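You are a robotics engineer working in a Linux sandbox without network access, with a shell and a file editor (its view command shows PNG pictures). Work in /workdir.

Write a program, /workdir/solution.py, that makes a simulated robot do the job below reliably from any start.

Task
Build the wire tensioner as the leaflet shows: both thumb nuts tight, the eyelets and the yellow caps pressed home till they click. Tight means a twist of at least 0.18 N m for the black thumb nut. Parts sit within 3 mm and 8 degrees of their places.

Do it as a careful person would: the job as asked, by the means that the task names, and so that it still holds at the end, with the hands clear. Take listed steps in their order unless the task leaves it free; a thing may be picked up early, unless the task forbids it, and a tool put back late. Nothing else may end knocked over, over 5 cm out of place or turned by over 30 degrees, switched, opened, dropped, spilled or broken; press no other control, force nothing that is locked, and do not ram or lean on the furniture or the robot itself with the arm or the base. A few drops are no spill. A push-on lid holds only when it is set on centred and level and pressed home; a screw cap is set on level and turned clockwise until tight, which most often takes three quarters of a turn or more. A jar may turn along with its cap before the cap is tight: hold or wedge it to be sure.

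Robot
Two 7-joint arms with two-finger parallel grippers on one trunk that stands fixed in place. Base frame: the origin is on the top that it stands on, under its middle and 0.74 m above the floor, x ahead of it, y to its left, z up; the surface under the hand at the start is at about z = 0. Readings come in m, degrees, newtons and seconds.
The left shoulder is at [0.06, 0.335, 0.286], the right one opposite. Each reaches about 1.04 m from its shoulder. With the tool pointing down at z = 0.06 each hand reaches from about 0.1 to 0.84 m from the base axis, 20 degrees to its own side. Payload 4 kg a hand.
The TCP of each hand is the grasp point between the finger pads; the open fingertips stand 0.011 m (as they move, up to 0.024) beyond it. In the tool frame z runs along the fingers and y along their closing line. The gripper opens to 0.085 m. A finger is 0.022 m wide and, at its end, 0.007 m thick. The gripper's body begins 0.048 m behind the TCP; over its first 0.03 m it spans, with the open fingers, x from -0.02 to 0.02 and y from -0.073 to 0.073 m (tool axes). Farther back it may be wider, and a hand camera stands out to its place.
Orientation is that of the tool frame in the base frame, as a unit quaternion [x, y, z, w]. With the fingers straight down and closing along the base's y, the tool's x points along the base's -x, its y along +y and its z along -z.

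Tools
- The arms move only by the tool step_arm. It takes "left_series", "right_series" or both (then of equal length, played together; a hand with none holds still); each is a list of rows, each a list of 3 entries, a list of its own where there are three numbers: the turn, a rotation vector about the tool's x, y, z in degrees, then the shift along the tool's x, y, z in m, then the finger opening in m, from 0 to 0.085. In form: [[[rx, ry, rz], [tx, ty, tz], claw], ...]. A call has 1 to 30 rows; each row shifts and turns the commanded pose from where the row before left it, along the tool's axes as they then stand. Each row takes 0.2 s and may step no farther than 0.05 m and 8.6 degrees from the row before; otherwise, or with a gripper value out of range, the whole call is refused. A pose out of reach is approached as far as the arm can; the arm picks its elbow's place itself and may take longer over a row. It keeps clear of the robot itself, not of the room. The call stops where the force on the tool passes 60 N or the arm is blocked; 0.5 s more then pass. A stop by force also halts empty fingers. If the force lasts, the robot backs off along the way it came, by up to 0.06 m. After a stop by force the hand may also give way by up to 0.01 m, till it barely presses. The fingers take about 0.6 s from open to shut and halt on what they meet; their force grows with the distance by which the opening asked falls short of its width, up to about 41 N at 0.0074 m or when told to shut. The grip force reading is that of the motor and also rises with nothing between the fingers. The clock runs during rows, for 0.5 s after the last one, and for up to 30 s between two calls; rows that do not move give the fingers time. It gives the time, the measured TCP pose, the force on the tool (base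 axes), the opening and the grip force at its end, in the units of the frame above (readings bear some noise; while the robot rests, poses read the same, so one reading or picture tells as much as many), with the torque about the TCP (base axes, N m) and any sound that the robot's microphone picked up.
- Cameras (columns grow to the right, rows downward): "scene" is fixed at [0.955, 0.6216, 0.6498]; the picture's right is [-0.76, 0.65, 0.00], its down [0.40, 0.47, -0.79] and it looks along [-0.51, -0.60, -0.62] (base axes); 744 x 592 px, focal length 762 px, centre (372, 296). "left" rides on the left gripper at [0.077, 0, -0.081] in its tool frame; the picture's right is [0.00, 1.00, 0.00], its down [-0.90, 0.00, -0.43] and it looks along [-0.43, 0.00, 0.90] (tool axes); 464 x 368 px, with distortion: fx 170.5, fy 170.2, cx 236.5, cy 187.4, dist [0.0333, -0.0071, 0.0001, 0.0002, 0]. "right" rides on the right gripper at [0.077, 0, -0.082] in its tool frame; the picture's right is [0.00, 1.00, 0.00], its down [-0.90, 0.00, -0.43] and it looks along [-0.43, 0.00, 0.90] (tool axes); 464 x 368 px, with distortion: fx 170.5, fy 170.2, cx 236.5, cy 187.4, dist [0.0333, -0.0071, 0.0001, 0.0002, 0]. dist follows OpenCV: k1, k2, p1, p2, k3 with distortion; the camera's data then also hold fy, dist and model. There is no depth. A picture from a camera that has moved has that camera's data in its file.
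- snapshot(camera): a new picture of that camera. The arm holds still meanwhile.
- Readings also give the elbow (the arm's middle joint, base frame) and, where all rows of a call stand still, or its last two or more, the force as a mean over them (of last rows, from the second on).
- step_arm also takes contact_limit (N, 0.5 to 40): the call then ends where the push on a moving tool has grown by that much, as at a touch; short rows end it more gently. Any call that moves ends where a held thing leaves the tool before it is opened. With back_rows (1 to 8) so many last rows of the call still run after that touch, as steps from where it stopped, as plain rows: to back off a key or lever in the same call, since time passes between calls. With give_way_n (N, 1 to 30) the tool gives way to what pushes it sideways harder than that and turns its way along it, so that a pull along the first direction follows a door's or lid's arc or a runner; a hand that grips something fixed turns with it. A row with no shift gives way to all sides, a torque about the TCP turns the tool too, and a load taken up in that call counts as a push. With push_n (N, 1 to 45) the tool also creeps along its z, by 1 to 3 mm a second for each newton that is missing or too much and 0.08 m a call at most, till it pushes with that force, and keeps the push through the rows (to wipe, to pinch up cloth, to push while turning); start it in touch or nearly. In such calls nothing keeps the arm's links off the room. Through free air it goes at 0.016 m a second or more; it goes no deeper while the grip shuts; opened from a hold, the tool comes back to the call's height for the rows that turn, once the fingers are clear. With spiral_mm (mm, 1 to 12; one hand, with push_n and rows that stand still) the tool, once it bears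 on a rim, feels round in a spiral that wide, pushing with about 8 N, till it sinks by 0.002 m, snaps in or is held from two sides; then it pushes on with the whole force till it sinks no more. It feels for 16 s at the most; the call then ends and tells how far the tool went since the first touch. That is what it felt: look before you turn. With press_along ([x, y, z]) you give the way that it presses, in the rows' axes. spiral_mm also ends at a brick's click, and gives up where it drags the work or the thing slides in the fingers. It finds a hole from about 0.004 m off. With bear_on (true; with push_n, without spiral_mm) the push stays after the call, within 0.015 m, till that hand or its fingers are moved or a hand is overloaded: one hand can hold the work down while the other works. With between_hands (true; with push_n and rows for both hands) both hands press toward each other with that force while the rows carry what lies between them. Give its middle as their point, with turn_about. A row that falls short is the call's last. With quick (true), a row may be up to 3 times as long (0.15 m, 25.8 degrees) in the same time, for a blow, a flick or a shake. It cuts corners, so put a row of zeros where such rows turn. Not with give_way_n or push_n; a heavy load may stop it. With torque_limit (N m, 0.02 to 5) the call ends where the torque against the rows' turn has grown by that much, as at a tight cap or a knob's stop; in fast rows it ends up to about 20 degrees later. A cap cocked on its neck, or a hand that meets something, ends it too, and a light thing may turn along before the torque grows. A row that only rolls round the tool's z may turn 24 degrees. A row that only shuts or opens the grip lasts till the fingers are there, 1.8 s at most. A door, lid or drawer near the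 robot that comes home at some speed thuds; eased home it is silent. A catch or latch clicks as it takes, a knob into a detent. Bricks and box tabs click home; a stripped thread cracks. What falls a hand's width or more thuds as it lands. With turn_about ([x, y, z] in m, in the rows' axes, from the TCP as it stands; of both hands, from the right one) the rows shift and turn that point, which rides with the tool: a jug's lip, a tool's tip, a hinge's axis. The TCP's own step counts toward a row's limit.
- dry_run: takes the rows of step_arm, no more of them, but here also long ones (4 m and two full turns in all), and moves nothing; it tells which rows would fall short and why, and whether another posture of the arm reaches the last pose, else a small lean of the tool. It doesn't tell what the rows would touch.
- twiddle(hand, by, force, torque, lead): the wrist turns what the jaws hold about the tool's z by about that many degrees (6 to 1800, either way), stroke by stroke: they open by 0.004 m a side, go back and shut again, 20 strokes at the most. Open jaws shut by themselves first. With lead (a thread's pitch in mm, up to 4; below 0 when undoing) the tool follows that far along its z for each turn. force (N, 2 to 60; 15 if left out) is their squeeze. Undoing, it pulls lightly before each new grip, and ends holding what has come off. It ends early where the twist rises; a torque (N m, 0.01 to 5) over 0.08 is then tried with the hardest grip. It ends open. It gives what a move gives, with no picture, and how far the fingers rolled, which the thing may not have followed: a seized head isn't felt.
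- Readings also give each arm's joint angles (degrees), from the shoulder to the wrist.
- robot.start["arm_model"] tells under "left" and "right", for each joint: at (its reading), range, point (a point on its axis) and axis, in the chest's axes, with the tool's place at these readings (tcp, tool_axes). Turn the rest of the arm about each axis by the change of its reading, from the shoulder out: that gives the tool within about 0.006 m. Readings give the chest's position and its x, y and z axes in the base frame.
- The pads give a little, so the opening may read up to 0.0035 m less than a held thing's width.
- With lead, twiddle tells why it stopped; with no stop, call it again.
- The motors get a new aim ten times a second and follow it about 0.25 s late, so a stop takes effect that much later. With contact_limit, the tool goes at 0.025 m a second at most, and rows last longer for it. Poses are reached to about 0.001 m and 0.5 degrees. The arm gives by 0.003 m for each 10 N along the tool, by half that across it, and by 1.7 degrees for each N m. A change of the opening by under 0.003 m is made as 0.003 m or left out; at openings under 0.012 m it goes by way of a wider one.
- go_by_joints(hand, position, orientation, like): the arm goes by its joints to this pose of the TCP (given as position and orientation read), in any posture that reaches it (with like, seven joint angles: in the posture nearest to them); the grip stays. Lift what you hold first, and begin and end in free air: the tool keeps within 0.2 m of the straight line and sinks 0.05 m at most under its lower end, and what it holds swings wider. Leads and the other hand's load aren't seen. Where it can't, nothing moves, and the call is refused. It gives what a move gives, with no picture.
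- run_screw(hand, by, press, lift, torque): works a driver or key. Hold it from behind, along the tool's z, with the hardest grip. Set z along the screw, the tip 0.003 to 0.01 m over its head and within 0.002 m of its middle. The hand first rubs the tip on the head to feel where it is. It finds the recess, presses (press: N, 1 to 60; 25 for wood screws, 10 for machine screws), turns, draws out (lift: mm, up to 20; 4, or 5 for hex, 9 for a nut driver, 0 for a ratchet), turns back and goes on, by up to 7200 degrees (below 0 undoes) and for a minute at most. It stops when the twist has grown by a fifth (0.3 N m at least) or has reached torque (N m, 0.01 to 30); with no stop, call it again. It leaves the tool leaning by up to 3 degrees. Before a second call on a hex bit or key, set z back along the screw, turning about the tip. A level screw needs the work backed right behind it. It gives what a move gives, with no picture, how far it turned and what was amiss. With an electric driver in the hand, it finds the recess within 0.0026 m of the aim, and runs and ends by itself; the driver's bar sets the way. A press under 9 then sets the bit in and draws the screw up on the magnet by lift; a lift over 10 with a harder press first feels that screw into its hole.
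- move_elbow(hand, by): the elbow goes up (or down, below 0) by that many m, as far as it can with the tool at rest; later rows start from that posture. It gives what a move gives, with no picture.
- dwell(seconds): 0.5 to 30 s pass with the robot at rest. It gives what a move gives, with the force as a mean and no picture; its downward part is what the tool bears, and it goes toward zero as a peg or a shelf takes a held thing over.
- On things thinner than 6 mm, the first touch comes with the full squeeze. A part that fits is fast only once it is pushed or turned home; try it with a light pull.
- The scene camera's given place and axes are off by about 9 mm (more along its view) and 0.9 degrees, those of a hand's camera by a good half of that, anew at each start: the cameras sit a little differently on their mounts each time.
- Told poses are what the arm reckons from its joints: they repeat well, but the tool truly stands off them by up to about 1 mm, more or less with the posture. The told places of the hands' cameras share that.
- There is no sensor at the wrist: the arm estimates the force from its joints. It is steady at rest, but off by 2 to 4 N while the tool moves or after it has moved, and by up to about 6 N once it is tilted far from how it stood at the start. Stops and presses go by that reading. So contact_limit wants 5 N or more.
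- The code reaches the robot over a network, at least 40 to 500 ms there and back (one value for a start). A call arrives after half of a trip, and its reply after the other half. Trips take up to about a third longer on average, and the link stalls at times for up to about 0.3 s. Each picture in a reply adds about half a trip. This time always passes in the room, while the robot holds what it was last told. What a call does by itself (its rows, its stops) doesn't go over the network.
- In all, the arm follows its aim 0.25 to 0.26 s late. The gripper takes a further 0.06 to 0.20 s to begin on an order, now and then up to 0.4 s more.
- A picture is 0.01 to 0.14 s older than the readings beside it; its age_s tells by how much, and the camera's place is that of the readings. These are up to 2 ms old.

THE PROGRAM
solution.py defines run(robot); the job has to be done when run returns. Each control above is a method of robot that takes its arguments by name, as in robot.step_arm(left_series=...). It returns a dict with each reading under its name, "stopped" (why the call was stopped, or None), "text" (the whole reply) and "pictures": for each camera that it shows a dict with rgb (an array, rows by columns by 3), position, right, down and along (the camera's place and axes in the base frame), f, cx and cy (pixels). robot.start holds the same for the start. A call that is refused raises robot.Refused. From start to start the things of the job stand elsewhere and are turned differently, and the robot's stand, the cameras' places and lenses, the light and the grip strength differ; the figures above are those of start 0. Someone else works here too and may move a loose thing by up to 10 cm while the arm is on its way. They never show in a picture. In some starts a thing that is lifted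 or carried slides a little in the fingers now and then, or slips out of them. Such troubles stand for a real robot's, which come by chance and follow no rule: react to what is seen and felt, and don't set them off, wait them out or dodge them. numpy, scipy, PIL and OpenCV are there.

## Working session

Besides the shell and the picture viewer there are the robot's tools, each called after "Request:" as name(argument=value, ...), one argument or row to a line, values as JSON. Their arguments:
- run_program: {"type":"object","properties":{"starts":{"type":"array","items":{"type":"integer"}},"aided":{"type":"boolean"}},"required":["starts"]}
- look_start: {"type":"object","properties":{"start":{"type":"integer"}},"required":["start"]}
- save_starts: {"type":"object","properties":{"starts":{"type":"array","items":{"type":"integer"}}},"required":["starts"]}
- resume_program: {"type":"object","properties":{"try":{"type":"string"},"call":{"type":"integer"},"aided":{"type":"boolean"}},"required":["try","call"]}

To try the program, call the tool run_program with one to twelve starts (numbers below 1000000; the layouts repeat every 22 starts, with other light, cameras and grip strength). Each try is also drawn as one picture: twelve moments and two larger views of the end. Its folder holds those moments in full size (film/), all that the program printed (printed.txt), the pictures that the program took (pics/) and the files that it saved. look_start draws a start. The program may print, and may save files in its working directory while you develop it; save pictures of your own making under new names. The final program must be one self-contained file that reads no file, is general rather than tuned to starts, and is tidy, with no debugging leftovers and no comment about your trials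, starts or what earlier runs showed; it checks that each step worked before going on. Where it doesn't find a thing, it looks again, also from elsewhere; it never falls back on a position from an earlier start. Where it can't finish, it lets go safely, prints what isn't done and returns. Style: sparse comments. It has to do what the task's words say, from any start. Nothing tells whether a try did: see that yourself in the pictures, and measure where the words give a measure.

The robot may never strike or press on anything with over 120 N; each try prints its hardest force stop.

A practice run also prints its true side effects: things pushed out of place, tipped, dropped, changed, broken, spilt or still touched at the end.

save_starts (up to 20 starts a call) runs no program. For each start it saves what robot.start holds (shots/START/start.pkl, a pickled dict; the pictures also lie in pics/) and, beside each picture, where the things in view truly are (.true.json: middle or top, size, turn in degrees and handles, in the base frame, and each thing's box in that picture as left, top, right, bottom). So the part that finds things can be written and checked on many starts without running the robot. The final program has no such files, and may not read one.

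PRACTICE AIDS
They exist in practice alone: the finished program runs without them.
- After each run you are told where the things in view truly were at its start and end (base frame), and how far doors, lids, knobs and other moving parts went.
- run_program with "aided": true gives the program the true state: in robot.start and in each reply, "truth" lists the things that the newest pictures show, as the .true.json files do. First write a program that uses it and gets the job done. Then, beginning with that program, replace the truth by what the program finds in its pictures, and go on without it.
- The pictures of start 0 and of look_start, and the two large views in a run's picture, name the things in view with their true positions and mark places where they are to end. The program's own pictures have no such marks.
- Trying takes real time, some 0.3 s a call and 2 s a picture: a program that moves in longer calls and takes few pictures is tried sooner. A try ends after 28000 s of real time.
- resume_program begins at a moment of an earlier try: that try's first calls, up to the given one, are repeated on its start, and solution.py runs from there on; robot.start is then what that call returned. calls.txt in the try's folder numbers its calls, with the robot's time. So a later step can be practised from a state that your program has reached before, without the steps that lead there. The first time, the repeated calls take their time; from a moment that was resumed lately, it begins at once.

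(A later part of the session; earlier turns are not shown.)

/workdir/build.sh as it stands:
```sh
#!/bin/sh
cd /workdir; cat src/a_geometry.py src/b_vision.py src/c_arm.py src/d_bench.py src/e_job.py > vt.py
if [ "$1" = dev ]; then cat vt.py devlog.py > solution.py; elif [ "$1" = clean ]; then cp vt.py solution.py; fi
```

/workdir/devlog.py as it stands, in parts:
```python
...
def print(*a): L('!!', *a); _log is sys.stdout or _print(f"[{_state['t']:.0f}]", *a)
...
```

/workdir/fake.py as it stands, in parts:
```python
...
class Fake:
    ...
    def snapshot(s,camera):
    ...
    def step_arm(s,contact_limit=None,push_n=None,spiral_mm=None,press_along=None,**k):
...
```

```bash
cd /workdir; sed -n 300,380p runs/053_start210/log.txt | cut -c1-260; sed -n 515,540p runs/053_start210/calls.txt | cut -c1-220; cat src/c_arm.py
```

```text
[433 1190s]   flew right (418,25,104 h105 t-30) [56, 52, -2, 71, 24, 80, 38]
[434 1190s]   aside (418,25,104 h105 t-30)
[434 1190s]   pick right cap (424.6,-0.5,0.0 y-0.0) (425,-1,26 h45 t0) direct e2.1 s0.97 w1.00
[435 1194s]   flew right (424,-1,106 h45 t0) [44, 37, 3, 94, -2, 49, 4]
[437 1197s]   flew right (427,-2,50 h45 t0) [43, 42, 2, 96, -2, 41, 5]
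[438 1200s]     feel free [-1.5 -0.3  0.2] F 1.2
[442 1205s]   took (425.9,-1.6,0.0 y-0.0) s0.97 op 15.6 in hand [1.3 0.  0.5]
[443 1208s]   flew right (206,100,133 h70 t0) [68, 31, -4, 100, 3, 49, -4]
[444 1208s]     plate (233.3,57.3,0.0 y174.7) [] uncovered 0 lever (0.3,0.1,0.0 y0.3)
[445 1210s]   flew right (207,101,78 h70 t0) [68, 36, -4, 103, 4, 41, -4]
[449 1216s]     feel touch [-0.1  0.9  7.7] F 0.6
[451 1219s]     search True -0.1,2.1:3.2/2
[452 1220s]     feel free [0.5 0.  1.9] F 6.6
[452 1220s]     threaded True [0.4 2.1 1.5] rest 1.6 entry 8.0
[456 1225s]     step_arm {} (207.0,103.0,52.6 y69.8) F [-1.8, -2.7, 21.2] op 0.0156 q  ['heard: snap']
[457 1226s]     press 26 True 3.4/10 3.4/14 3.2/18 2.4/21 2.4/7
[457 1226s]     let go, part at (207.5,104.1,26.4 y69.9)
[459 1228s] STEP cap on the pivot real 1908
[460 1230s]   pick left cap (267.8,-325.3,0.0 y-0.0) (268,-325,26 h-75 t0) direct e4.3 s1.00 w0.65
[462 1237s]   flew right (272,-588,250 h-50 t0) [-16, 8, 40, 111, -6, 63, 9]
[464 1246s]   flew left (268,-325,105 h-75 t-0) [72, 64, 0, 36, 0, 80, 3]
[466 1249s]   flew left (264,-328,51 h-75 t0) [73, 67, 2, 40, -1, 73, 3]
[467 1252s]     feel free [-0.5  0.5  0.3] F 1.1
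[471 1257s]   took (265.5,-327.8,0.0 y0.0) s1.00 op 15.6 in hand [0.4 0.  0.7]
[472 1261s]   flew left (167,19,129 h-80 t0) [69, 18, -2, 123, 1, 38, 8]
[473 1261s]     plate (233.3,59.8,0.0 y174.6) [] uncovered 0 lever (0.2,0.1,0.0 y0.1)
[474 1264s]   flew left (167,21,72 h-81 t0) [69, 26, -2, 127, 2, 27, 8]
[478 1269s]     feel touch [0.1 0.1 2.3] F 2.2
[478 1269s]     threaded True [ 0.1 -0.3  1.9] rest 1.6 entry 8.0
[481 1272s]     step_arm {} (167.3,20.6,49.0 y-80.2) F [-2.5, 0.5, 13.9] op 0.0156 q  ['heard: snap']
[482 1274s]     press 26 True 3.8/6 3.7/11 2.6/14 2.6/4
[482 1274s]     let go, part at (167.4,20.0,22.6 y-80.2)
[484 1276s] STEP cap on the dancer arm real 1975
[485 1277s]   pick left cap (88.0,-121.6,0.0 y0.0) (89,-124,28 h-60 t-15) aside e4.5 s1.00 w0.55
[486 1280s]   flew left (94,-133,106 h-60 t-15) [82, 43, -1, 84, -6, 67, -19]
[488 1282s]   flew left (89,-126,53 h-60 t-15) [82, 47, 0, 88, -7, 59, -18]
[489 1285s]     feel free [ 0.1 -0.3  0.4] F 1.0
[492 1290s]   took (87.5,-123.5,0.0 y-0.0) s1.00 op 16.1 in hand [-0.2  0.   0.4]
[493 1293s]   flew left (434,-9,106 h-45 t-15) [46, 48, 6, 73, -4, 74, 6]
[495 1296s]   flew left (427,-2,53 h-45 t-15) [46, 51, 6, 77, -4, 67, 6]
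[496 1299s]     feel free [0.4 0.1 0.9] F 2.9
[496 1299s]     let go, part at (425.4,0.1,-0.1 y-45.0)
[499 1304s]   flew left (434,-10,107 h-45 t-15) [46, 48, 7, 72, -4, 75, 6]
[500 1304s]   aside (434,-10,107 h-45 t-15)
[500 1304s]   pick right cap (426.1,-0.1,0.0 y-0.0) (426,-0,26 h45 t0) direct e2.7 s1.00 w0.96
[501 1310s]   flew left (269,587,250 h50 t0) [-14, 8, 42, 111, -6, 63, 9]
[502 1315s]   flew right (425,-0,105 h45 t-0) [42, 37, 0, 94, 0, 49, 3]
[504 1318s]   flew right (426,1,51 h45 t0) [42, 43, 0, 96, 0, 42, 3]
[505 1321s]     feel free [0.9 0.4 0.4] F 1.4
[509 1326s]   took (426.2,0.8,0.0 y0.0) s1.00 op 16.1 in hand [-0.5  0.   0.3]
[510 1329s]   flew right (124,95,141 h75 t0) [75, 28, -9, 104, 5, 49, -11]
[511 1329s]     plate (233.1,58.2,0.0 y174.5) [] uncovered 0 lever (-1.0,0.4,0.0 y-0.4)
[512 1332s]   flew right (126,93,85 h74 t0) [76, 33, -8, 108, 7, 39, -13]
[516 1337s]     feel touch [-0.3  0.7  7. ] F -1.1
[518 1340s]     search True -0.3,0.8:3.9/2
[519 1341s]     feel free [-0.3  0.   1.8] F 6.3
[519 1341s]     threaded True [-0.6  0.8  1.4] rest 1.6 entry 9.0
[525 1348s]     press 26 False 3.4/10 3.3/14 3.2/18 3.2/22 3.0/26 3.3/5
[525 1348s]     let go, part at (125.0,93.2,36.3 y74.2)
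[526 1350s]     step_arm {} (125.0,93.5,62.3 y74.2) F [-1.1, 1.4, 0.4] op 0.0288 q  ['heard: snap']
[529 1359s]   flew right (270,-588,250 h-50 t0) [-16, 8, 40, 111, -5, 63, 8]
[529 1359s] !! the tensioner is built
515 1142.4 s snapshot
516 1143.7 s step_arm
517 1145.0 s step_arm
518 1145.6 s dry_run
519 1148.3 s step_arm
520 1148.7 s snapshot
521 1149.4 s dry_run
522 1150.8 s step_arm
523 1151.9 s step_arm
524 1153.1 s step_arm
525 1154.2 s step_arm
526 1156.9 s step_arm
527 1158.6 s step_arm
528 1159.9 s step_arm
529 1160.4 s dry_run
530 1162.4 s step_arm
531 1162.9 s snapshot
532 1163.8 s dry_run
533 1166.7 s step_arm
534 1167.1 s snapshot
535 1167.8 s dry_run
536 1169.3 s step_arm
537 1172.3 s step_arm
538 1173.9 s step_arm
539 1175.0 s step_arm
540 1176.3 s step_arm

# ---------------------------------------------------------------- the arms

class Chain:
    """An arm's joints (radians), from the robot's own description of them. Works on whole arrays of postures."""
    MIDDLE = np.radians([0, 45, 0, 80, 0, 60, 0])
    LEEWAY = np.radians([150, 70, 90, 61, 140, 50, 156])

    def __init__(self, model, chest):
        self.zero = np.radians(model['at'])
        self.limits = np.radians(model['range']).T
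        self.points = carry(chest, np.array(model['point']))
        self.axes = np.array(model['axis']) @ chest[:3, :3].T
        self.axes /= norm(self.axes, axis=1, keepdims=True)
        self.crosses = np.array([np.cross(np.eye(3), axis) for axis in self.axes])
        self.tool = chest @ frame_from(model['tcp'], model['tool_axes'])
        self.shoulder = self.points[1]
        limbs = np.diff([*self.points[1::2], self.tool[:3, 3]], axis=0)
        self.lengths = norm(limbs, axis=1)
        self.signs = np.ones(7)
        self.signs[::2] = np.sign((self.axes[::2] * np.vstack([(0, 0, 1), limbs])).sum(1))
        self.flange = self.tool[:3, :3]
        for axis, angle in zip('zyzyzyz', self.zero * self.signs):
            self.flange = Rotation.from_euler(axis, -angle).as_matrix() @ self.flange

    def forward(self, q):
        """The tool's pose, and each joint's point and axis."""
        T = np.tile(np.eye(4), (len(q), 1, 1))
        points, axes = np.empty((2, len(q), 7, 3))
        for i, cross in enumerate(self.crosses):
            angle = (q[:, i] - self.zero[i])[:, None, None]
            points[:, i], axes[:, i] = T[:, :3, :3] @ self.points[i] + T[:, :3, 3], T[:, :3, :3] @ self.axes[i]
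            T[:, :3, :3] = T[:, :3, :3] @ (np.eye(3) + np.sin(angle) * cross + (1 - np.cos(angle)) * cross @ cross)
            T[:, :3, 3] = points[:, i] - T[:, :3, :3] @ self.points[i]
        return T @ self.tool, points, axes

    def settle(self, q, goals, rounds=4):
        """The least change of the postures that reaches the poses; NaN where it doesn't."""
        for _ in range(rounds):
            T, points, axes = self.forward(q)
            rotation = Rotation.from_matrix(goals[..., :3, :3] @ T[:, :3, :3].transpose(0, 2, 1)).as_rotvec()
            error = np.c_[goals[..., :3, 3] - T[:, :3, 3], rotation]
            slopes = np.dstack([np.cross(axes, T[:, None, :3, 3] - points), axes])
            change = slopes @ np.linalg.solve(slopes.transpose(0, 2, 1) @ slopes + 1e-5 * np.eye(6), error[..., None])
            q = q + change[..., 0].clip(-.4, .4)
        return np.where(norm(error, axis=1, keepdims=True) < 3e-3, q, np.nan)

    def posture(self, goals):
        """The postures with the elbow up."""
        upper, fore, hand = self.lengths
        x, y, z = (goals[:, :3, 3] - hand * goals[:, :3, 2] - self.shoulder).T
        bend = np.arccos(np.clip((x * x + y * y + z * z - upper ** 2 - fore ** 2) / (2 * upper * fore), -1, .99))
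        lean = np.arctan2(np.hypot(x, y), z) - np.arctan2(fore * np.sin(bend), upper + fore * np.cos(bend))
        swing = np.arctan2(y, x)
        forearm = Rotation.from_euler('ZY', np.c_[swing, lean + bend]).as_matrix()
        W = forearm.transpose(0, 2, 1) @ goals[:, :3, :3] @ self.flange.T
        wrist = np.c_[np.arctan2(W[:, 1, 2], W[:, 0, 2]), np.arccos(W[:, 2, 2].clip(-1, 1)),
                      np.arctan2(W[:, 2, 1], -W[:, 2, 0])]
        return self.settle(np.c_[swing, lean, 0 * swing, bend, wrist] * self.signs, goals)

    def strain(self, q):
        """How awkward each posture is; infinite near a joint's end or with the wrist stretched out."""
        used = abs(q - self.MIDDLE) / self.LEEWAY
        strain = (used ** 4).sum(1) + .5 * used[:, 6] ** 2 + 4 * np.exp(-(q[:, 5] / .45) ** 2)
        return np.where((used < 1).all(1), strain, np.inf)

    def follow(self, q, poses):
        """The postures through which the robot takes the arm along the poses, or None where it can't."""
        trail = [q]
        for pose in poses:
            q = self.settle(q[None], pose, 3)[0]
            within = (abs(q) < np.maximum(self.limits[1] - .06, abs(trail[-1]) + .002)).all()
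            if not within or q[5] < min(.14, trail[0][5] - .05):
                return None
            trail.append(q)
        return np.array(trail[1:])

    def spheres(self, q, hand):
        """Centres and radii of spheres that cover the hand and the limbs."""
        T, points, _ = self.forward(q)
        shoulder, elbow, wrist = points[:, 1:2], points[:, 3:4], points[:, 5:6]
        upper, fore = np.linspace(.35, 1, 5)[:, None], np.linspace(.2, 1, 5)[:, None]
        limbs = [shoulder + upper * (elbow - shoulder), elbow + fore * (wrist - elbow)]
        return np.hstack([carry(T, hand[:, :3]), *limbs]), np.r_[hand[:, 3], [.065] * 5, [.056] * 5]

    def solids(self, q):
        T, points, _ = self.forward(q[None])
        solids = [(T[0], [cylinder(0, 0, 48, -360, -130), block(24, 0, 160, 150, -190, 25)], 20 * MM)]
        for start, (x, y, z), length in zip(points[0, 1::2], np.diff(points[0, 1::2], axis=0), self.lengths):
            limb = frame(*start, *np.degrees([np.arctan2(y, x), np.arctan2(np.hypot(x, y), z)]))
            solids.append((limb, [cylinder(0, 0, 55, -45, length / MM + 50)], 15 * MM))
        return solids


def hand_spheres(opening):
    """Rows of x, y, z and radius in the tool's frame."""
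    half, tip = opening / 2 / MM, tip_length(opening) / MM
    side = ([(x, half + 3.5, tip - 3.5, 3.5) for x in (-8, 0, 8)]
            + [(x, half + 7, tip - z, 7) for x in (-5, 5) for z in (12, 22, 32)]
            + [(x, half + 15, tip - 46, 14) for x in (-7, 7)]
            + [(0, 32 + half / 2, -52, 22), (0, 50, -80, 25), (42, 20, -165, 38)])
    middle = [(0, 0, -68, 24), (-36, 0, -97, 27), (0, 0, -112, 44), (50, 0, -100, 24), (84, 0, -95, 28),
              (0, 0, -160, 51), (0, 0, -210, 51), (0, 0, -260, 51)]
    return np.vstack([side, np.multiply(side, (1, -1, 1, 1)), middle]) * MM


def line(start, goal, stride=40 * MM):
    count = int(np.ceil(max(gap(start, goal) / stride, norm(turn(start, goal)) / 7.5, 1)))
    return [between(start, goal, k / count) for k in range(1, count + 1)]


def aloft(pose):
    return raised(pose, max(.22 - pose[2, 3], 0))


@dataclass
class Load:
    """A part in the hand: its pose in the tool's frame, whether it is `sure` to stand when it is put down,
    and pixels that it covered when it was taken."""
    kind: str
    grip: Grip
    pose: np.ndarray
    opening: float
    sure: bool
    pixels: np.ndarray = None


class Arm:
    """`pose` is where the tool is measured to be, `aim` where the rows so far have sent it."""

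    def __init__(self, robot, side):
        self.robot, self.side = robot, side
        start = robot.start
        self.chain = Chain(start['arm_model'][side], frame_from(start['chest position'], start['chest axes']))
        self.mount = np.zeros(6)
        self.load = self.parking = None
        self.flights, self.clicked = [], False
        self.read(start)
        self.claw = min(self.opening, .085)
        self.first_view = View(start['pictures'][side])
        self.camera = inv(self.pose) @ self.first_view.told

    def read(self, reply):
        axes = Rotation.from_quat(reply[self.side + '_orientation']).as_matrix().T
        self.pose = self.aim = frame_from(reply[self.side + '_position'], axes)
        self.joints = np.radians(reply[self.side + '_joint angles'])
        self.force, self.opening = np.array(reply[self.side + '_ft_force']), reply[self.side + '_opening']
        self.stopped = reply.get('stopped')
        heard = ' '.join(text for text in reply.get('text', '').splitlines() if text.startswith('heard'))
        if 'snap' in heard or 'pop' in heard:
            self.clicked = heard.rfind('snap') > heard.rfind('pop')

    def call(self, control, **arguments):
        try:
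            reply = getattr(self.robot, control)(**arguments)
        except self.robot.Refused as refusal:
            raise Retry(f'{control} was refused: {refusal}') from None
        self.read(reply)
        return reply

    def view(self):
        return View(self.robot.snapshot(camera=self.side)['pictures'][self.side], self.mount)

    def held_in(self, view):
        """The kind of the held part and its pose when the picture was taken, in a list."""
        return [(self.load.kind, view.told @ inv(self.camera) @ self.load.pose)] if self.load else []

    def rows(self, poses):
        return [[turn(a, b).round(5).tolist(), (inv(a) @ b)[:3, 3].round(7).tolist(), self.claw]
                for a, b in zip([self.aim, *poses], poses)]

    def play(self, poses, **options):
        rows = self.rows(poses)
        for first in range(0, len(rows), 30):
            self.call('step_arm', **{self.side + '_series': rows[first:first + 30]}, **options)
            if self.stopped:
                break
        else:
            self.aim = poses[-1]
        if self.has_lost_load():
            raise Retry(f'the {self.load.kind} slipped out of the fingers')

    def has_lost_load(self):
        return self.load and self.opening < .6 * self.load.opening

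    def is_caught(self):
        """Whether the held part stays behind at a light pull; the pull is then taken back."""
        start, force = self.pose, self.force[2]
        self.play([raised(start, 5 * MM)])
        caught = self.pose[2, 3] - start[2, 3] < 2 * MM and force - self.force[2] > 5
        if caught:
            self.play([start])
        return caught

    def allows(self, poses):
        rows = self.rows(poses[::-(len(poses) // 31 + 1)][::-1])
        return 'short' not in self.robot.dry_run(**{self.side + '_series': rows})['text']

    def is_at(self, goal, within=2.5 * MM):
        return gap(self.pose, goal) < within and norm(turn(self.pose, goal)) < 1.5

    def move(self, goal, within=2.5 * MM):
        """Goes straight through free air, and mends what it misses."""
        for _ in range(3):
            self.play(line(self.aim, goal))
            self.aim = between(self.aim, self.pose, .6 if self.is_at(goal) else 1)
            if self.stopped or self.is_at(goal, within):
                break
        if self.stopped or not self.is_at(goal):
            raise Retry(f'the {self.side} hand did not get there: {self.stopped or "out of reach"}')

    def feel(self, goal):
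        """Goes slowly toward the goal, as far as the first touch."""
        start = self.aim
        self.play(line(start, goal, 3 * MM), contact_limit=6)
        if self.stopped:
            way = goal[:3, 3] - start[:3, 3]
            self.aim = between(start, goal, (self.pose - start)[:3, 3] @ way / (way @ way))

    def dab(self, place):
        """Hops to above the place and presses lightly on it; returns how far below it the tool got."""
        above = raised(place, 3 * MM)
        clear = raised(self.aim, above[2, 3] - self.aim[2, 3])
        self.play([clear, clear, above, above, raised(place, -4 * MM)])
        return place[2, 3] - self.pose[2, 3]

    def search(self, place, depth, dabs):
        """Dabs ever farther round the place till the held part sinks that much deeper than before,
        then lets the hole centre it."""
        sunk = [0.]
        for k in range(dabs):
            x, y = .8 * MM * np.sqrt(k) * np.array([np.cos(2.4 * k), np.sin(2.4 * k)])
            sunk.append(self.dab(frame(x, y) @ place))
            if sunk[-1] > depth + max(min(sunk[-5:-1]), 0):
                self.play([frame(*(self.pose - self.aim)[:3, 3] - (0, 0, 3 * MM)) @ self.aim])
                return True
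        return False

    def press(self, force, floor):
        """Pushes down, giving way sideways, till something clicks home; then eases off without pulling."""
        start = self.force
        for _ in range(24):
            if self.clicked or self.force[2] > force or self.pose[2, 3] < floor:
                break
            sideways = np.clip(.2 * (self.force - start)[:2], -.8, .8)
            self.play([frame(*sideways * MM, -2 * MM) @ self.aim])
            if self.stopped:
                return
        self.play([raised(self.aim, max(self.pose[2, 3] - self.aim[2, 3] - MM, 0))])

    def set_claw(self, claw):
        self.claw = claw
        self.play([self.aim])

    def let_go(self):
        opening, self.load = self.load.grip.opening, None
        self.set_claw(opening)

    def hand(self):
        """Spheres round the hand and what it holds."""
        if not self.load:
            return hand_spheres(max(self.opening, self.claw))
        kind = KINDS[self.load.kind]
        points = kind.outline[::3, :3] * (1, 1, .5)
        radii = np.full(len(points), kind.height / 2 + 2 * MM)
        return np.vstack([hand_spheres(self.load.grip.width), np.c_[carry(self.load.pose, points), radii]])

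    def lift_elbow(self):
        upright = self.chain.posture(self.pose[None])[0]
        elbows = self.chain.forward(np.array([self.joints, upright]))[1][:, 3]
        if norm(elbows[0] - elbows[1]) > .07:
            self.call('move_elbow', hand=self.side, by=.2)

    def swing(self, posture):
        """Goes by the joints, well above the table."""
        goal = self.chain.forward(posture[None])[0][0]
        self.move(aloft(self.pose))
        self.call('go_by_joints', hand=self.side, position=goal[:3, 3].tolist(), like=np.degrees(posture).tolist(),
                  orientation=Rotation.from_matrix(goal[:3, :3]).as_quat().tolist())

    def unwind(self):
        """Takes the usual posture where the arm stands twisted."""
        upright = self.chain.posture(aloft(self.pose)[None])[0]
        upright[6] = np.clip(upright[6] + 2 * np.pi * np.round((self.joints[6] - upright[6]) / 2 / np.pi), -2.7, 2.7)
        if np.isfinite(upright).all() and abs(self.joints - upright)[:6].max() > np.radians(70):
            self.swing(upright)

    def path(self, postures):
        """Tool poses, a row apart, as the joints go straight from one posture to the next."""
        poses = []
        for a, b in zip(postures, postures[1:]):
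            fine = self.chain.forward(np.linspace(a, b, 300))[0]
            fine[:, 2, 3] = np.maximum(fine[:, 2, 3], np.linspace(fine[0, 2, 3], fine[-1, 2, 3], 300))
            rows = np.cumsum(np.maximum(gap(fine[:-1], fine[1:]) / .04, norm(turn(fine[:-1], fine[1:]), axis=1) / 7))
            marks = np.linspace(0, rows[-1], int(rows[-1]) + 2)[1:]
            poses += poses[-1:] + list(fine[1:][np.searchsorted(rows, marks - 1e-9)])
        return poses

    def paced(self, poses, postures):
        """More rows wherever a joint would have to hurry, for the robot would swing the elbow out instead."""
        counts = np.ceil(np.degrees(abs(np.diff(postures, axis=0))).max(1) / 8.5).astype(int).clip(1)
        return [between(a, b, k / n) for a, b, n in zip([self.aim, *poses], poses, counts) for k in range(1, n + 1)]
```

```bash
cd /workdir; tail -22 runs/053_start210/calls.txt; cat x9h.py; grep -l "" runs/0[2-5]*/log.txt | while read f; do grep -A2 -E "press 26 False" $f | grep "heard: snap" | sed "s|^|$f |"; done | cut -c1-200; echo; grep -h -c "press 26" runs/0[2-5]*/log.txt | paste -sd+ | bc
```

```text
645 1328.9 s step_arm
646 1329.3 s snapshot
647 1330.0 s dry_run
648 1331.5 s step_arm
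649 1332.6 s step_arm
650 1333.8 s step_arm
651 1334.9 s step_arm
652 1336.8 s step_arm
653 1338.8 s step_arm
654 1339.9 s step_arm
655 1341.1 s step_arm
656 1342.2 s step_arm
657 1343.3 s step_arm
658 1344.5 s step_arm
659 1345.6 s step_arm
660 1346.8 s step_arm
661 1348.1 s step_arm
662 1350.2 s step_arm
663 1351.3 s step_arm
664 1352.5 s step_arm
665 1353.0 s dry_run
666 1358.8 s step_arm


# ---- experiment: go on from a moment of an earlier try
def run(robot):
    start = dict(robot.start); start['arm_model'] = {'left': {'at': [4.62, 7.4, -14.45, 92.89, 1.85, 80.04, 160.75], 'range': [[-175.0, 175.0], [-126.0, 126.0], [-175.0, 175.0], [2.0, 145.0], [-175.0, 175.0], [-117.0, 117.0], [-175.0, 175.0]], 'point': [[0.06, 0.33, -0.1283], [0.0604, 0.3354, 0.0], [0.088, 0.3395, 0.2087], [0.1129, 0.3313, 0.4175], [0.3046, 0.2575, 0.3813], [0.4029, 0.2229, 0.3628], [0.4026, 0.2228, 0.1954]], 'axis': [[0.0, 0.0, -1.0], [0.0806, 0.9968, 0.0], [0.1284, -0.0104, 0.9917], [0.3247, 0.9453, -0.0322], [0.9294, -0.3252, -0.1746], [0.3302, 0.9439, -0.0003], [-0.0016, 0.0002, -1.0]], 'slides': [False, False, False, False, False, False, False], 'tcp': [0.4024, 0.2228, 0.0533], 'tool_axes': [[-1.0, 0.0004, 0.0016], [0.0004, 1.0, 0.0002], [-0.0016, 0.0002, -1.0]]}, 'right': {'at': [-28.67, 30.14, -66.09, 81.84, 27.47, 85.34, 143.34], 'range': [[-175.0, 175.0], [-126.0, 126.0], [-175.0, 175.0], [2.0, 145.0], [-175.0, 175.0], [-117.0, 117.0], [-175.0, 175.0]], 'point': [[0.06, -0.33, -0.1283], [0.0574, -0.3347, 0.0], [0.1471, -0.391, 0.182], [0.2366, -0.437, 0.3668], [0.4004, -0.3086, 0.3533], [0.4851, -0.2456, 0.345], [0.4854, -0.2454, 0.1775]], 'axis': [[0.0, 0.0, 1.0], [0.4798, 0.8774, 0.0], [-0.4406, 0.2409, -0.8648], [-0.4992, 0.7349, 0.4591], [-0.801, -0.5934, 0.0788], [-0.5953, 0.8035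, -0.0008], [-0.0024, -0.0009, 1.0]], 'slides': [False, False, False, False, False, False, False], 'tcp': [0.4858, -0.2452, 0.0355], 'tool_axes': [[-1.0, 0.0021, -0.0024], [0.0021, 1.0, 0.0009], [0.0024, 0.0009, -1.0]]}}
    start['pictures'] = {c: robot.snapshot(camera=c)['pictures'][c] for c in ('left', 'right', 'scene')}
    robot.start = start
runs/023_start3/log.txt [436 926s]     step_arm {} (254.5,-31.5,48.8 y-61.1) F [0.5, 0.4, 0.9] op 0.0296 q  ['heard: snap']
runs/028_start51/log.txt [465 1001s]     step_arm {} (503.4,122.4,57.8 y-24.6) F [2.1, -0.3, 4.8] op 0.0296 q  ['heard: snap']
runs/053_start210/log.txt [526 1350s]     step_arm {} (125.0,93.5,62.3 y74.2) F [-1.1, 1.4, 0.4] op 0.0288 q  ['heard: snap']
bash: bc: command not found
```

```bash
cd /workdir; grep -h "press 26" runs/0[2-5]*/log.txt | wc -l; grep -B6 -A6 -E "op 0.0296 q  \['heard: snap" runs/023_start3/log.txt runs/028_start51/log.txt | cut -c1-230
cat > solution.py <<'EOF'
import numpy as np
def show(r, tag):
    print(tag, r.get('right_position'), r.get('right_ft_force'), r.get('right_opening'), [x for x in r['text'].split('\n') if x.startswith('heard')], r.get('stopped'))
def truth(robot):
    seen = {}
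    for c in ('right', 'scene'):
        r = robot.snapshot(camera=c)
        for t in r.get('truth') or ():
            if 'cap' in t['name'] or 'lever' in t['name'] or 'pulley' in t['name'] or 'arm' in t['name']:
                seen[t['name']] = t
    for n, t in seen.items(): print('   ', n, t['centre'], t.get('tilt'), t.get('yaw'))
def run(robot):
    show(robot.start, 'start')
    r = robot.step_arm(right_series=[[[0,0,0],[0,0,-.03],.029]]); show(r, 'up'); truth(robot)
    r = robot.step_arm(right_series=[[[0,0,0],[0,0,0],0]]); show(r, 'shut')
    r = robot.step_arm(right_series=[[[0,0,0],[0,0,.003],0]]*12, contact_limit=6); show(r, 'feel')
    for k in range(14):
        r = robot.step_arm(right_series=[[[0,0,0],[0,0,.002],0]]); show(r, 'press')
        if r['right_ft_force'][2] > 50 or r['stopped']: break
    r = robot.step_arm(right_series=[[[0,0,0],[0,0,-.045],0]]); show(r, 'up')
    r = robot.step_arm(right_series=[[[0,0,0],[0,0,0],.06]]); show(r, 'open'); truth(robot)
EOF
```

```text
365
runs/023_start3/log.txt-[422 913s]     feel touch [-0.  -0.9  8. ] F 1.3
runs/023_start3/log.txt-[426 919s]     search True -0.1,-1.6:0.6/7 -0.3,-1.1:0.5/7 -0.2,-1.8:2.8/0
runs/023_start3/log.txt-[427 920s]     feel free [-0.3 -0.1  2.4] F 5.0
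runs/023_start3/log.txt-[427 920s]     threaded True [-0.5 -1.9  2. ] rest 1.6 entry 8.0
runs/023_start3/log.txt-[435 926s]     press 26 False 3.9/10 3.8/14 3.7/19 3.0/21 1.6/22 0.2/24 0.1/29 0.3/3
runs/023_start3/log.txt-[435 926s]     let go, part at (254.8,-32.2,24.0 y-61.1)
runs/023_start3/log.txt:[436 926s]     step_arm {} (254.5,-31.5,48.8 y-61.1) F [0.5, 0.4, 0.9] op 0.0296 q  ['heard: snap']
runs/023_start3/log.txt-[438 928s]   flew left (255,-30,132 h-61 t0) [59, 26, -4, 109, 3, 45, -3]
runs/023_start3/log.txt-[439 928s]     plate (297.4,-0.3,-0.3 y-90.9) [([0.295, 0.0], -90.0)] uncovered  lever (-0.3,-0.3,0.0 y-0.3)
runs/023_start3/log.txt-[439 928s]     height 1.2
runs/023_start3/log.txt-[439 928s] STEP cap on the pivot real 1390
runs/023_start3/log.txt-[439 928s]   pick left cap (271.9,-299.8,0.0 y0.0) (272,-300,26 h-75 t0) direct e1.5 s0.97 w0.76
runs/023_start3/log.txt-[440 931s]   flew left (274,-300,105 h-75 t-0) [69, 60, -6, 46, 6, 75, 1]
--
runs/028_start51/log.txt-[448 984s]     feel touch [ 0.1 -0.5  6.8] F 0.4
runs/028_start51/log.txt-[454 993s]     search True 0.2,-0.4:-0.2/8 -0.2,-0.2:-0.3/10 0.5,-1.3:-0.6/10 1.6,1.2:-1.6/11 -2.3,-0.4:4.9/-0
runs/028_start51/log.txt-[455 994s]     feel free [ 0.5 -0.3  1.5] F 3.4
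runs/028_start51/log.txt-[455 994s]     threaded True [-1.8 -0.7  1.1] rest 1.6 entry 9.0
runs/028_start51/log.txt-[464 1000s]     press 26 False 3.1/7 3.0/11 2.9/14 2.9/17 3.0/21 1.8/22 0.6/24 -0.1/27 -0.1/5
runs/028_start51/log.txt-[464 1000s]     let go, part at (502.8,120.7,33.1 y-24.6)
runs/028_start51/log.txt:[465 1001s]     step_arm {} (503.4,122.4,57.8 y-24.6) F [2.1, -0.3, 4.8] op 0.0296 q  ['heard: snap']
runs/028_start51/log.txt-[469 1008s]   flew left (269,587,250 h50 t-0) [-26, 7, 29, 111, -4, 63, 6]
runs/028_start51/log.txt-[469 1008s] !! the tensioner is built
```

Request:
resume_program(
  try="053_start210",
  call=662,
  aided=true,
)

```text
start 210: the program ran to its end; ended at 1376 s after 22 calls; force stops 0; side effects: none; picture: runs/054_start210/film.png
truly, at the start (base frame, m): tensioner plate middle [0.233, 0.058, 0.029], turned 174.0 degrees; steel pressure disc middle [0.01, 0.192, 0.004], turned -118.0 degrees; white wiper pad middle [0.123, 0.242, 0.005], turned 92.0 degrees; white wiper pad middle [0.377, 0.263, 0.005], turned 113.0 degrees; steel pressure disc middle [0.307, 0.219, 0.004], turned -102.0 degrees; tension wheel middle [0.292, 0.338, 0.008], turned 32.0 degrees; orange dancer arm middle [0.018, -0.203, 0.016], turned -3.0 degrees; pink guide pulley middle [0.167, -0.137, 0.006], turned -111.0 degrees; pink guide pulley middle [0.415, -0.179, 0.006], turned -59.0 degrees; black thumb nut middle [0.17, 0.327, 0.008], turned -28.0 degrees; black thumb nut middle [0.263, -0.113, 0.008], turned -147.0 degrees; yellow retaining cap middle [0.087, -0.124, 0.007], turned 24.0 degrees; yellow retaining cap middle [0.266, -0.328, 0.007], turned 0.0 degrees; yellow retaining cap middle [0.201, -0.065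, 0.007], turned 175.0 degrees; red wire eyelet middle [0.387, -0.359, 0.007], turned 180.0 degrees; red wire eyelet middle [0.447, -0.035, 0.007], turned 171.0 degrees
truly, at the end (base frame, m): tensioner plate middle [0.233, 0.059, 0.029], turned 175.0 degrees; steel pressure disc middle [0.312, 0.087, 0.046], turned 146.0 degrees; white wiper pad middle [0.311, 0.086, 0.037], turned 165.0 degrees; white wiper pad middle [0.311, 0.086, 0.027], turned 117.0 degrees; steel pressure disc middle [0.311, 0.086, 0.018], turned -108.0 degrees; tension wheel middle [0.242, 0.028, 0.022], turned 26.0 degrees; orange dancer arm middle [0.147, 0.055, 0.028], turned 120.0 degrees; pink guide pulley middle [0.125, 0.092, 0.029], turned -36.0 degrees; pink guide pulley middle [0.207, 0.103, 0.02], turned -19.0 degrees; black thumb nut middle [0.243, 0.028, 0.039], turned 55.0 degrees; black thumb nut middle [0.311, 0.086, 0.058], turned -176.0 degrees; yellow retaining cap middle [0.125, 0.092, 0.043], turned 68.0 degrees; yellow retaining cap middle [0.167, 0.02, 0.029], turned -5.0 degrees; yellow retaining cap middle [0.208, 0.103, 0.033], turned -99.0 degrees; red wire eyelet middle [0.368, 0.081, 0.023], turned -6.0 degrees; red wire eyelet middle [0.097, 0.022, 0.023], turned -5.0 degrees
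start [0.1252, 0.0938, 0.0624] [-1.1, 1.4, 0.4] 0.0288 ['heard: snap'] None
up [0.1245, 0.0919, 0.0911] [-1.1, 1.4, -0.9] 0.0288 [] None
    orange dancer arm [0.147, 0.055, 0.028] 0 120.0
    pink guide pulley [0.207, 0.103, 0.02] 0 -19.0
    yellow retaining cap [0.208, 0.103, 0.033] 0 -99.0
shut [0.1247, 0.0924, 0.0909] [-1.2, 1.4, -0.8] 0.0 [] None
feel [0.1252, 0.093, 0.0744] [-0.8, 0.3, 1.9] 0.0 [] stopped in row 7 (right hand): the force on the tool changed by as much as was asked; the commanded pose now lies on the row's line, as far along as the tool got
press [0.125, 0.093, 0.0743] [-0.1, 0.4, 5.1] 0.0 [] None
press [0.1249, 0.0931, 0.0742] [-0.1, -0.4, 9.2] 0.0 [] None
press [0.1251, 0.0932, 0.0741] [-1.0, -0.8, 13.5] 0.0 [] None
press [0.1252, 0.0935, 0.0741] [-1.2, -2.0, 17.5] 0.0 [] None
press [0.1254, 0.0937, 0.074] [-1.3, -3.1, 21.7] 0.0 [] None
press [0.1253, 0.0939, 0.0739] [-0.8, -3.2, 25.6] 0.0 [] None
press [0.1254, 0.0941, 0.0739] [-0.8, -4.4, 29.7] 0.0 [] None
press [0.1254, 0.0944, 0.0738] [-0.8, -5.0, 32.0] 0.0 [] None
press [0.1256, 0.0946, 0.0737] [-0.9, -6.2, 36.1] 0.0 [] None
press [0.1258, 0.0948, 0.0736] [-1.0, -7.5, 40.5] 0.0 [] None
press [0.1259, 0.0948, 0.0736] [-0.6, -7.6, 44.3] 0.0 [] None
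press [0.1262, 0.095, 0.0735] [-0.6, -8.6, 48.5] 0.0 [] None
press [0.1265, 0.0951, 0.0735] [-0.5, -9.8, 52.9] 0.0 [] None
up [0.1246, 0.0916, 0.0931] [0.1, 1.7, -0.2] 0.0 [] None
open [0.1247, 0.0918, 0.0931] [0.0, 1.6, -0.2] 0.06 [] None
    orange dancer arm [0.147, 0.055, 0.028] 0 120.0
    pink guide pulley [0.207, 0.103, 0.02] 0 -19.0
    yellow retaining cap [0.208, 0.103, 0.033] 0 -99.0
```

```bash
cd /workdir; cat > solution.py <<'EOF'
def show(r, tag):
    print(tag, r.get('right_position'), r.get('right_ft_force'), r.get('right_opening'), [x for x in r['text'].split('\n') if x.startswith('heard')], r.get('stopped'))
def run(robot):
    r = robot.step_arm(right_series=[[[0,0,0],[0,0,0],0]]); show(r, 'shut')
    for k in range(14):
        r = robot.step_arm(right_series=[[[0,0,0],[0,0,-.0015],0]]); show(r, 'pull')
        if 'pop' in r['text']: break
EOF
```

```text
(no output)
```

Request:
resume_program(
  try="053_start210",
  call=662,
)

```text
start 210: the program ran to its end; ended at 1359 s after 7 calls; force stops 0; side effects: wt cap is still touched; picture: runs/055_start210/film.png
truly, at the start (base frame, m): tensioner plate middle [0.233, 0.058, 0.029], turned 174.0 degrees; steel pressure disc middle [0.01, 0.192, 0.004], turned -118.0 degrees; white wiper pad middle [0.123, 0.242, 0.005], turned 92.0 degrees; white wiper pad middle [0.377, 0.263, 0.005], turned 113.0 degrees; steel pressure disc middle [0.307, 0.219, 0.004], turned -102.0 degrees; tension wheel middle [0.292, 0.338, 0.008], turned 32.0 degrees; orange dancer arm middle [0.018, -0.203, 0.016], turned -3.0 degrees; pink guide pulley middle [0.167, -0.137, 0.006], turned -111.0 degrees; pink guide pulley middle [0.415, -0.179, 0.006], turned -59.0 degrees;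 black thumb nut middle [0.17, 0.327, 0.008], turned -28.0 degrees; black thumb nut middle [0.263, -0.113, 0.008], turned -147.0 degrees; yellow retaining cap middle [0.087, -0.124, 0.007], turned 24.0 degrees; yellow retaining cap middle [0.266, -0.328, 0.007], turned 0.0 degrees; yellow retaining cap middle [0.201, -0.065, 0.007], turned 175.0 degrees; red wire eyelet middle [0.387, -0.359, 0.007], turned 180.0 degrees; red wire eyelet middle [0.447, -0.035, 0.007], turned 171.0 degrees
truly, at the end (base frame, m): tensioner plate middle [0.233, 0.059, 0.029], turned 175.0 degrees; steel pressure disc middle [0.312, 0.087, 0.046], turned 146.0 degrees; white wiper pad middle [0.311, 0.086, 0.037], turned 165.0 degrees; white wiper pad middle [0.311, 0.086, 0.027], turned 117.0 degrees; steel pressure disc middle [0.311, 0.086, 0.018], turned -108.0 degrees; tension wheel middle [0.242, 0.028, 0.022], turned 26.0 degrees; orange dancer arm middle [0.147, 0.055, 0.034], turned 120.0 degrees; pink guide pulley middle [0.125, 0.092, 0.036], turned -36.0 degrees; pink guide pulley middle [0.207, 0.103, 0.02], turned -19.0 degrees; black thumb nut middle [0.243, 0.028, 0.039], turned 55.0 degrees; black thumb nut middle [0.311, 0.086, 0.058], turned -176.0 degrees; yellow retaining cap middle [0.125, 0.091, 0.051], turned 67.0 degrees; yellow retaining cap middle [0.167, 0.019, 0.034], turned -5.0 degrees; yellow retaining cap middle [0.208, 0.103, 0.033], turned -99.0 degrees; red wire eyelet middle [0.368, 0.081, 0.023], turned -6.0 degrees; red wire eyelet middle [0.097, 0.022, 0.023], turned -5.0 degrees
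shut [0.1252, 0.094, 0.0625] [-1.1, 1.5, 0.6] 0.0161 [] None
pull [0.1248, 0.0935, 0.0627] [-1.9, 3.7, -0.3] 0.0161 [] None
pull [0.1243, 0.0927, 0.0636] [-1.7, 3.9, -1.3] 0.0161 [] None
pull [0.1245, 0.093, 0.0645] [-2.0, 3.5, -2.3] 0.0161 [] None
pull [0.1247, 0.0926, 0.0656] [-2.5, 3.9, -3.9] 0.0161 [] None
pull [0.1247, 0.0924, 0.0661] [-1.3, 3.0, -6.0] 0.0161 [] None
pull [0.1248, 0.0928, 0.0697] [-0.5, 1.2, -2.0] 0.0156 ['heard: pop'] None
```

```bash
cd /workdir; ./build.sh dev; grep -l "heard: pop" runs/0[2-5]*/log.txt; grep -h "heard" runs/0[2-5]*/log.txt | sed 's/.*heard: //' | sed "s/'.*//" | sort | uniq -c; grep -m1 "plate (" runs/053_start211/log.txt | cut -c1-120; grep "plate (" runs/053_start211/log.txt | tail -1 | cut -c1-120; grep -n -B22 -A3 "does not go on" runs/053_start212/log.txt | cut -c1-330
```

```text
    359 snap
     73 thud
[53 110s]     plate (294.8,-48.7,0.0 y-90.1) [] uncovered 0 lever 
[541 1237s]     plate (294.8,-49.2,0.0 y-90.0) [] uncovered 0 lever (-0.8,-0.8,0.0 y-0.8)
250-[368 868s]   flew right (558,-82,132 h-42 t0) [38, 43, 22, 78, -17, 63, -56]
251-[369 868s]     plate (449.3,-53.6,0.0 y-1.2) [] uncovered 0 lever (-0.2,0.3,0.0 y-0.2)
252-[370 869s]   flew right (560,-80,78 h-41 t0) [38, 48, 20, 80, -18, 55, -54]
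253-[374 874s]     feel touch [-0.   0.1  1.9] F 1.3
254-[374 874s]     threaded True [-0.  -0.2 -0.1] rest 0.0 entry 21.0
255-[374 874s]     let go, part at (559.5,-80.2,22.9 y-40.9)
256-[377 877s]   flew right (560,-80,133 h-41 t-0) [38, 44, 21, 77, -16, 63, -56]
257-[378 877s]     plate (449.5,-53.6,0.0 y-1.1) [] uncovered  lever (0.6,0.8,0.0 y-0.1)
258-[378 877s]     height 1.8(0.94)
259-[378 877s] STEP cap over the plate pulley real 1593
260-[378 877s]   pick left cap (615.7,131.4,0.0 y-0.0) (616,131,26 h-75 t0) direct e1.6 s0.97 w0.77
261-[379 882s]   flew right (270,-588,249 h-50 t-0) [-21, 8, 34, 111, -5, 63, 7]
262-[380 886s]   flew left (615,131,105 h-75 t0) [13, 49, -13, 70, 11, 62, 48]
263-[382 887s]   flew left (613,129,50 h-75 t-0) [14, 53, -12, 73, 12, 55, 47]
264-[383 889s]     feel free [0.3 0.2 0. ] F 1.4
265-[387 893s]   took (613.3,128.6,0.0 y0.0) s0.91 op 15.5 in hand [0.1 0.  0.1]
266-[388 895s]   flew left (479,-96,132 h-46 t0) [43, 48, -5, 67, 5, 65, -2]
267-[389 895s]     plate (449.8,-56.1,0.0 y-0.5) [] uncovered 0 lever (-0.4,0.1,0.0 y-0.1)
268-[390 896s]   flew left (480,-99,77 h-46 t0) [43, 52, -5, 69, 4, 59, -3]
269-[393 899s]     feel touch [ 1.2 -0.5  6.9] F 0.9
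270-[423 946s]     search False 1.1,-0.5:0.0/6 -0.7,-0.2:-1.6/7 1.0,-1.2:-0.3/7 1.5,0.2:0.0/6 -2.0,-0.6:-2.2/10 1.6,-0.9:-0.1/8 -0.4,1.5:-2.1/11 -1.1,-2.8:-2.3/10 1.9,0.0:-0.2/7 -2.2,0.8:-2.1/10 1.5,-2.0:-1.0/9 0.8,2.2:-2.3/10 -2.4,-1.9:-2.3/11 2.9,-0.8:-1.2/8 -1.8,2.2:-2.1/10 -0.1,-3.9:-2.0/10 2.2,0.3:-0.5/7 -3.1,0.1:-1.9/10 3.
271-[423 946s]     threaded False [3.8 1.4 8.2] rest 1.6 entry 8.0
272:[423 946s] !! the cap over the plate pulley does not go on
273-[423 946s] STEP cap over the plate pulley real 1757
274-[426 949s]   flew left (449,150,106 h-30 t0) [22, 31, -3, 107, 3, 42, 3]
275-[428 950s]   flew left (450,151,51 h-30 t-0) [22, 37, -3, 109, 3, 34, 3]
```

```bash
cd /workdir; python postcrop.py 053_start211 .2948 -.0492 -90; grep -n -A14 "STEP.*pulley" runs/053_start211/log.txt | grep -E "STEP|threaded|height|press|let go" | cut -c1-200
```

```text
266:[381 1006s] STEP pulley on the plate real 1617
276-[396 1030s]     threaded True [-0.4 -0.2 -0.2] rest 0.0 entry 20.0
277-[396 1030s]     let go, part at (252.5,-79.6,13.8 y-60.4)
280-[400 1035s]     height -0.2(1.00)
281:[400 1035s] STEP pulley on the dancer arm real 1657
291-[415 1060s]     threaded True [ 0.2 -0.2 -0.1] rest 0.0 entry 21.0
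292-[415 1060s]     let go, part at (271.1,-159.0,22.9 y-131.0)
295-[419 1064s]     height 0.6(0.97)
296:[419 1064s] STEP cap over the plate pulley real 1696
305-[430 1086s]     let go, part at (425.2,-24.4,0.2 y-30.1)
```

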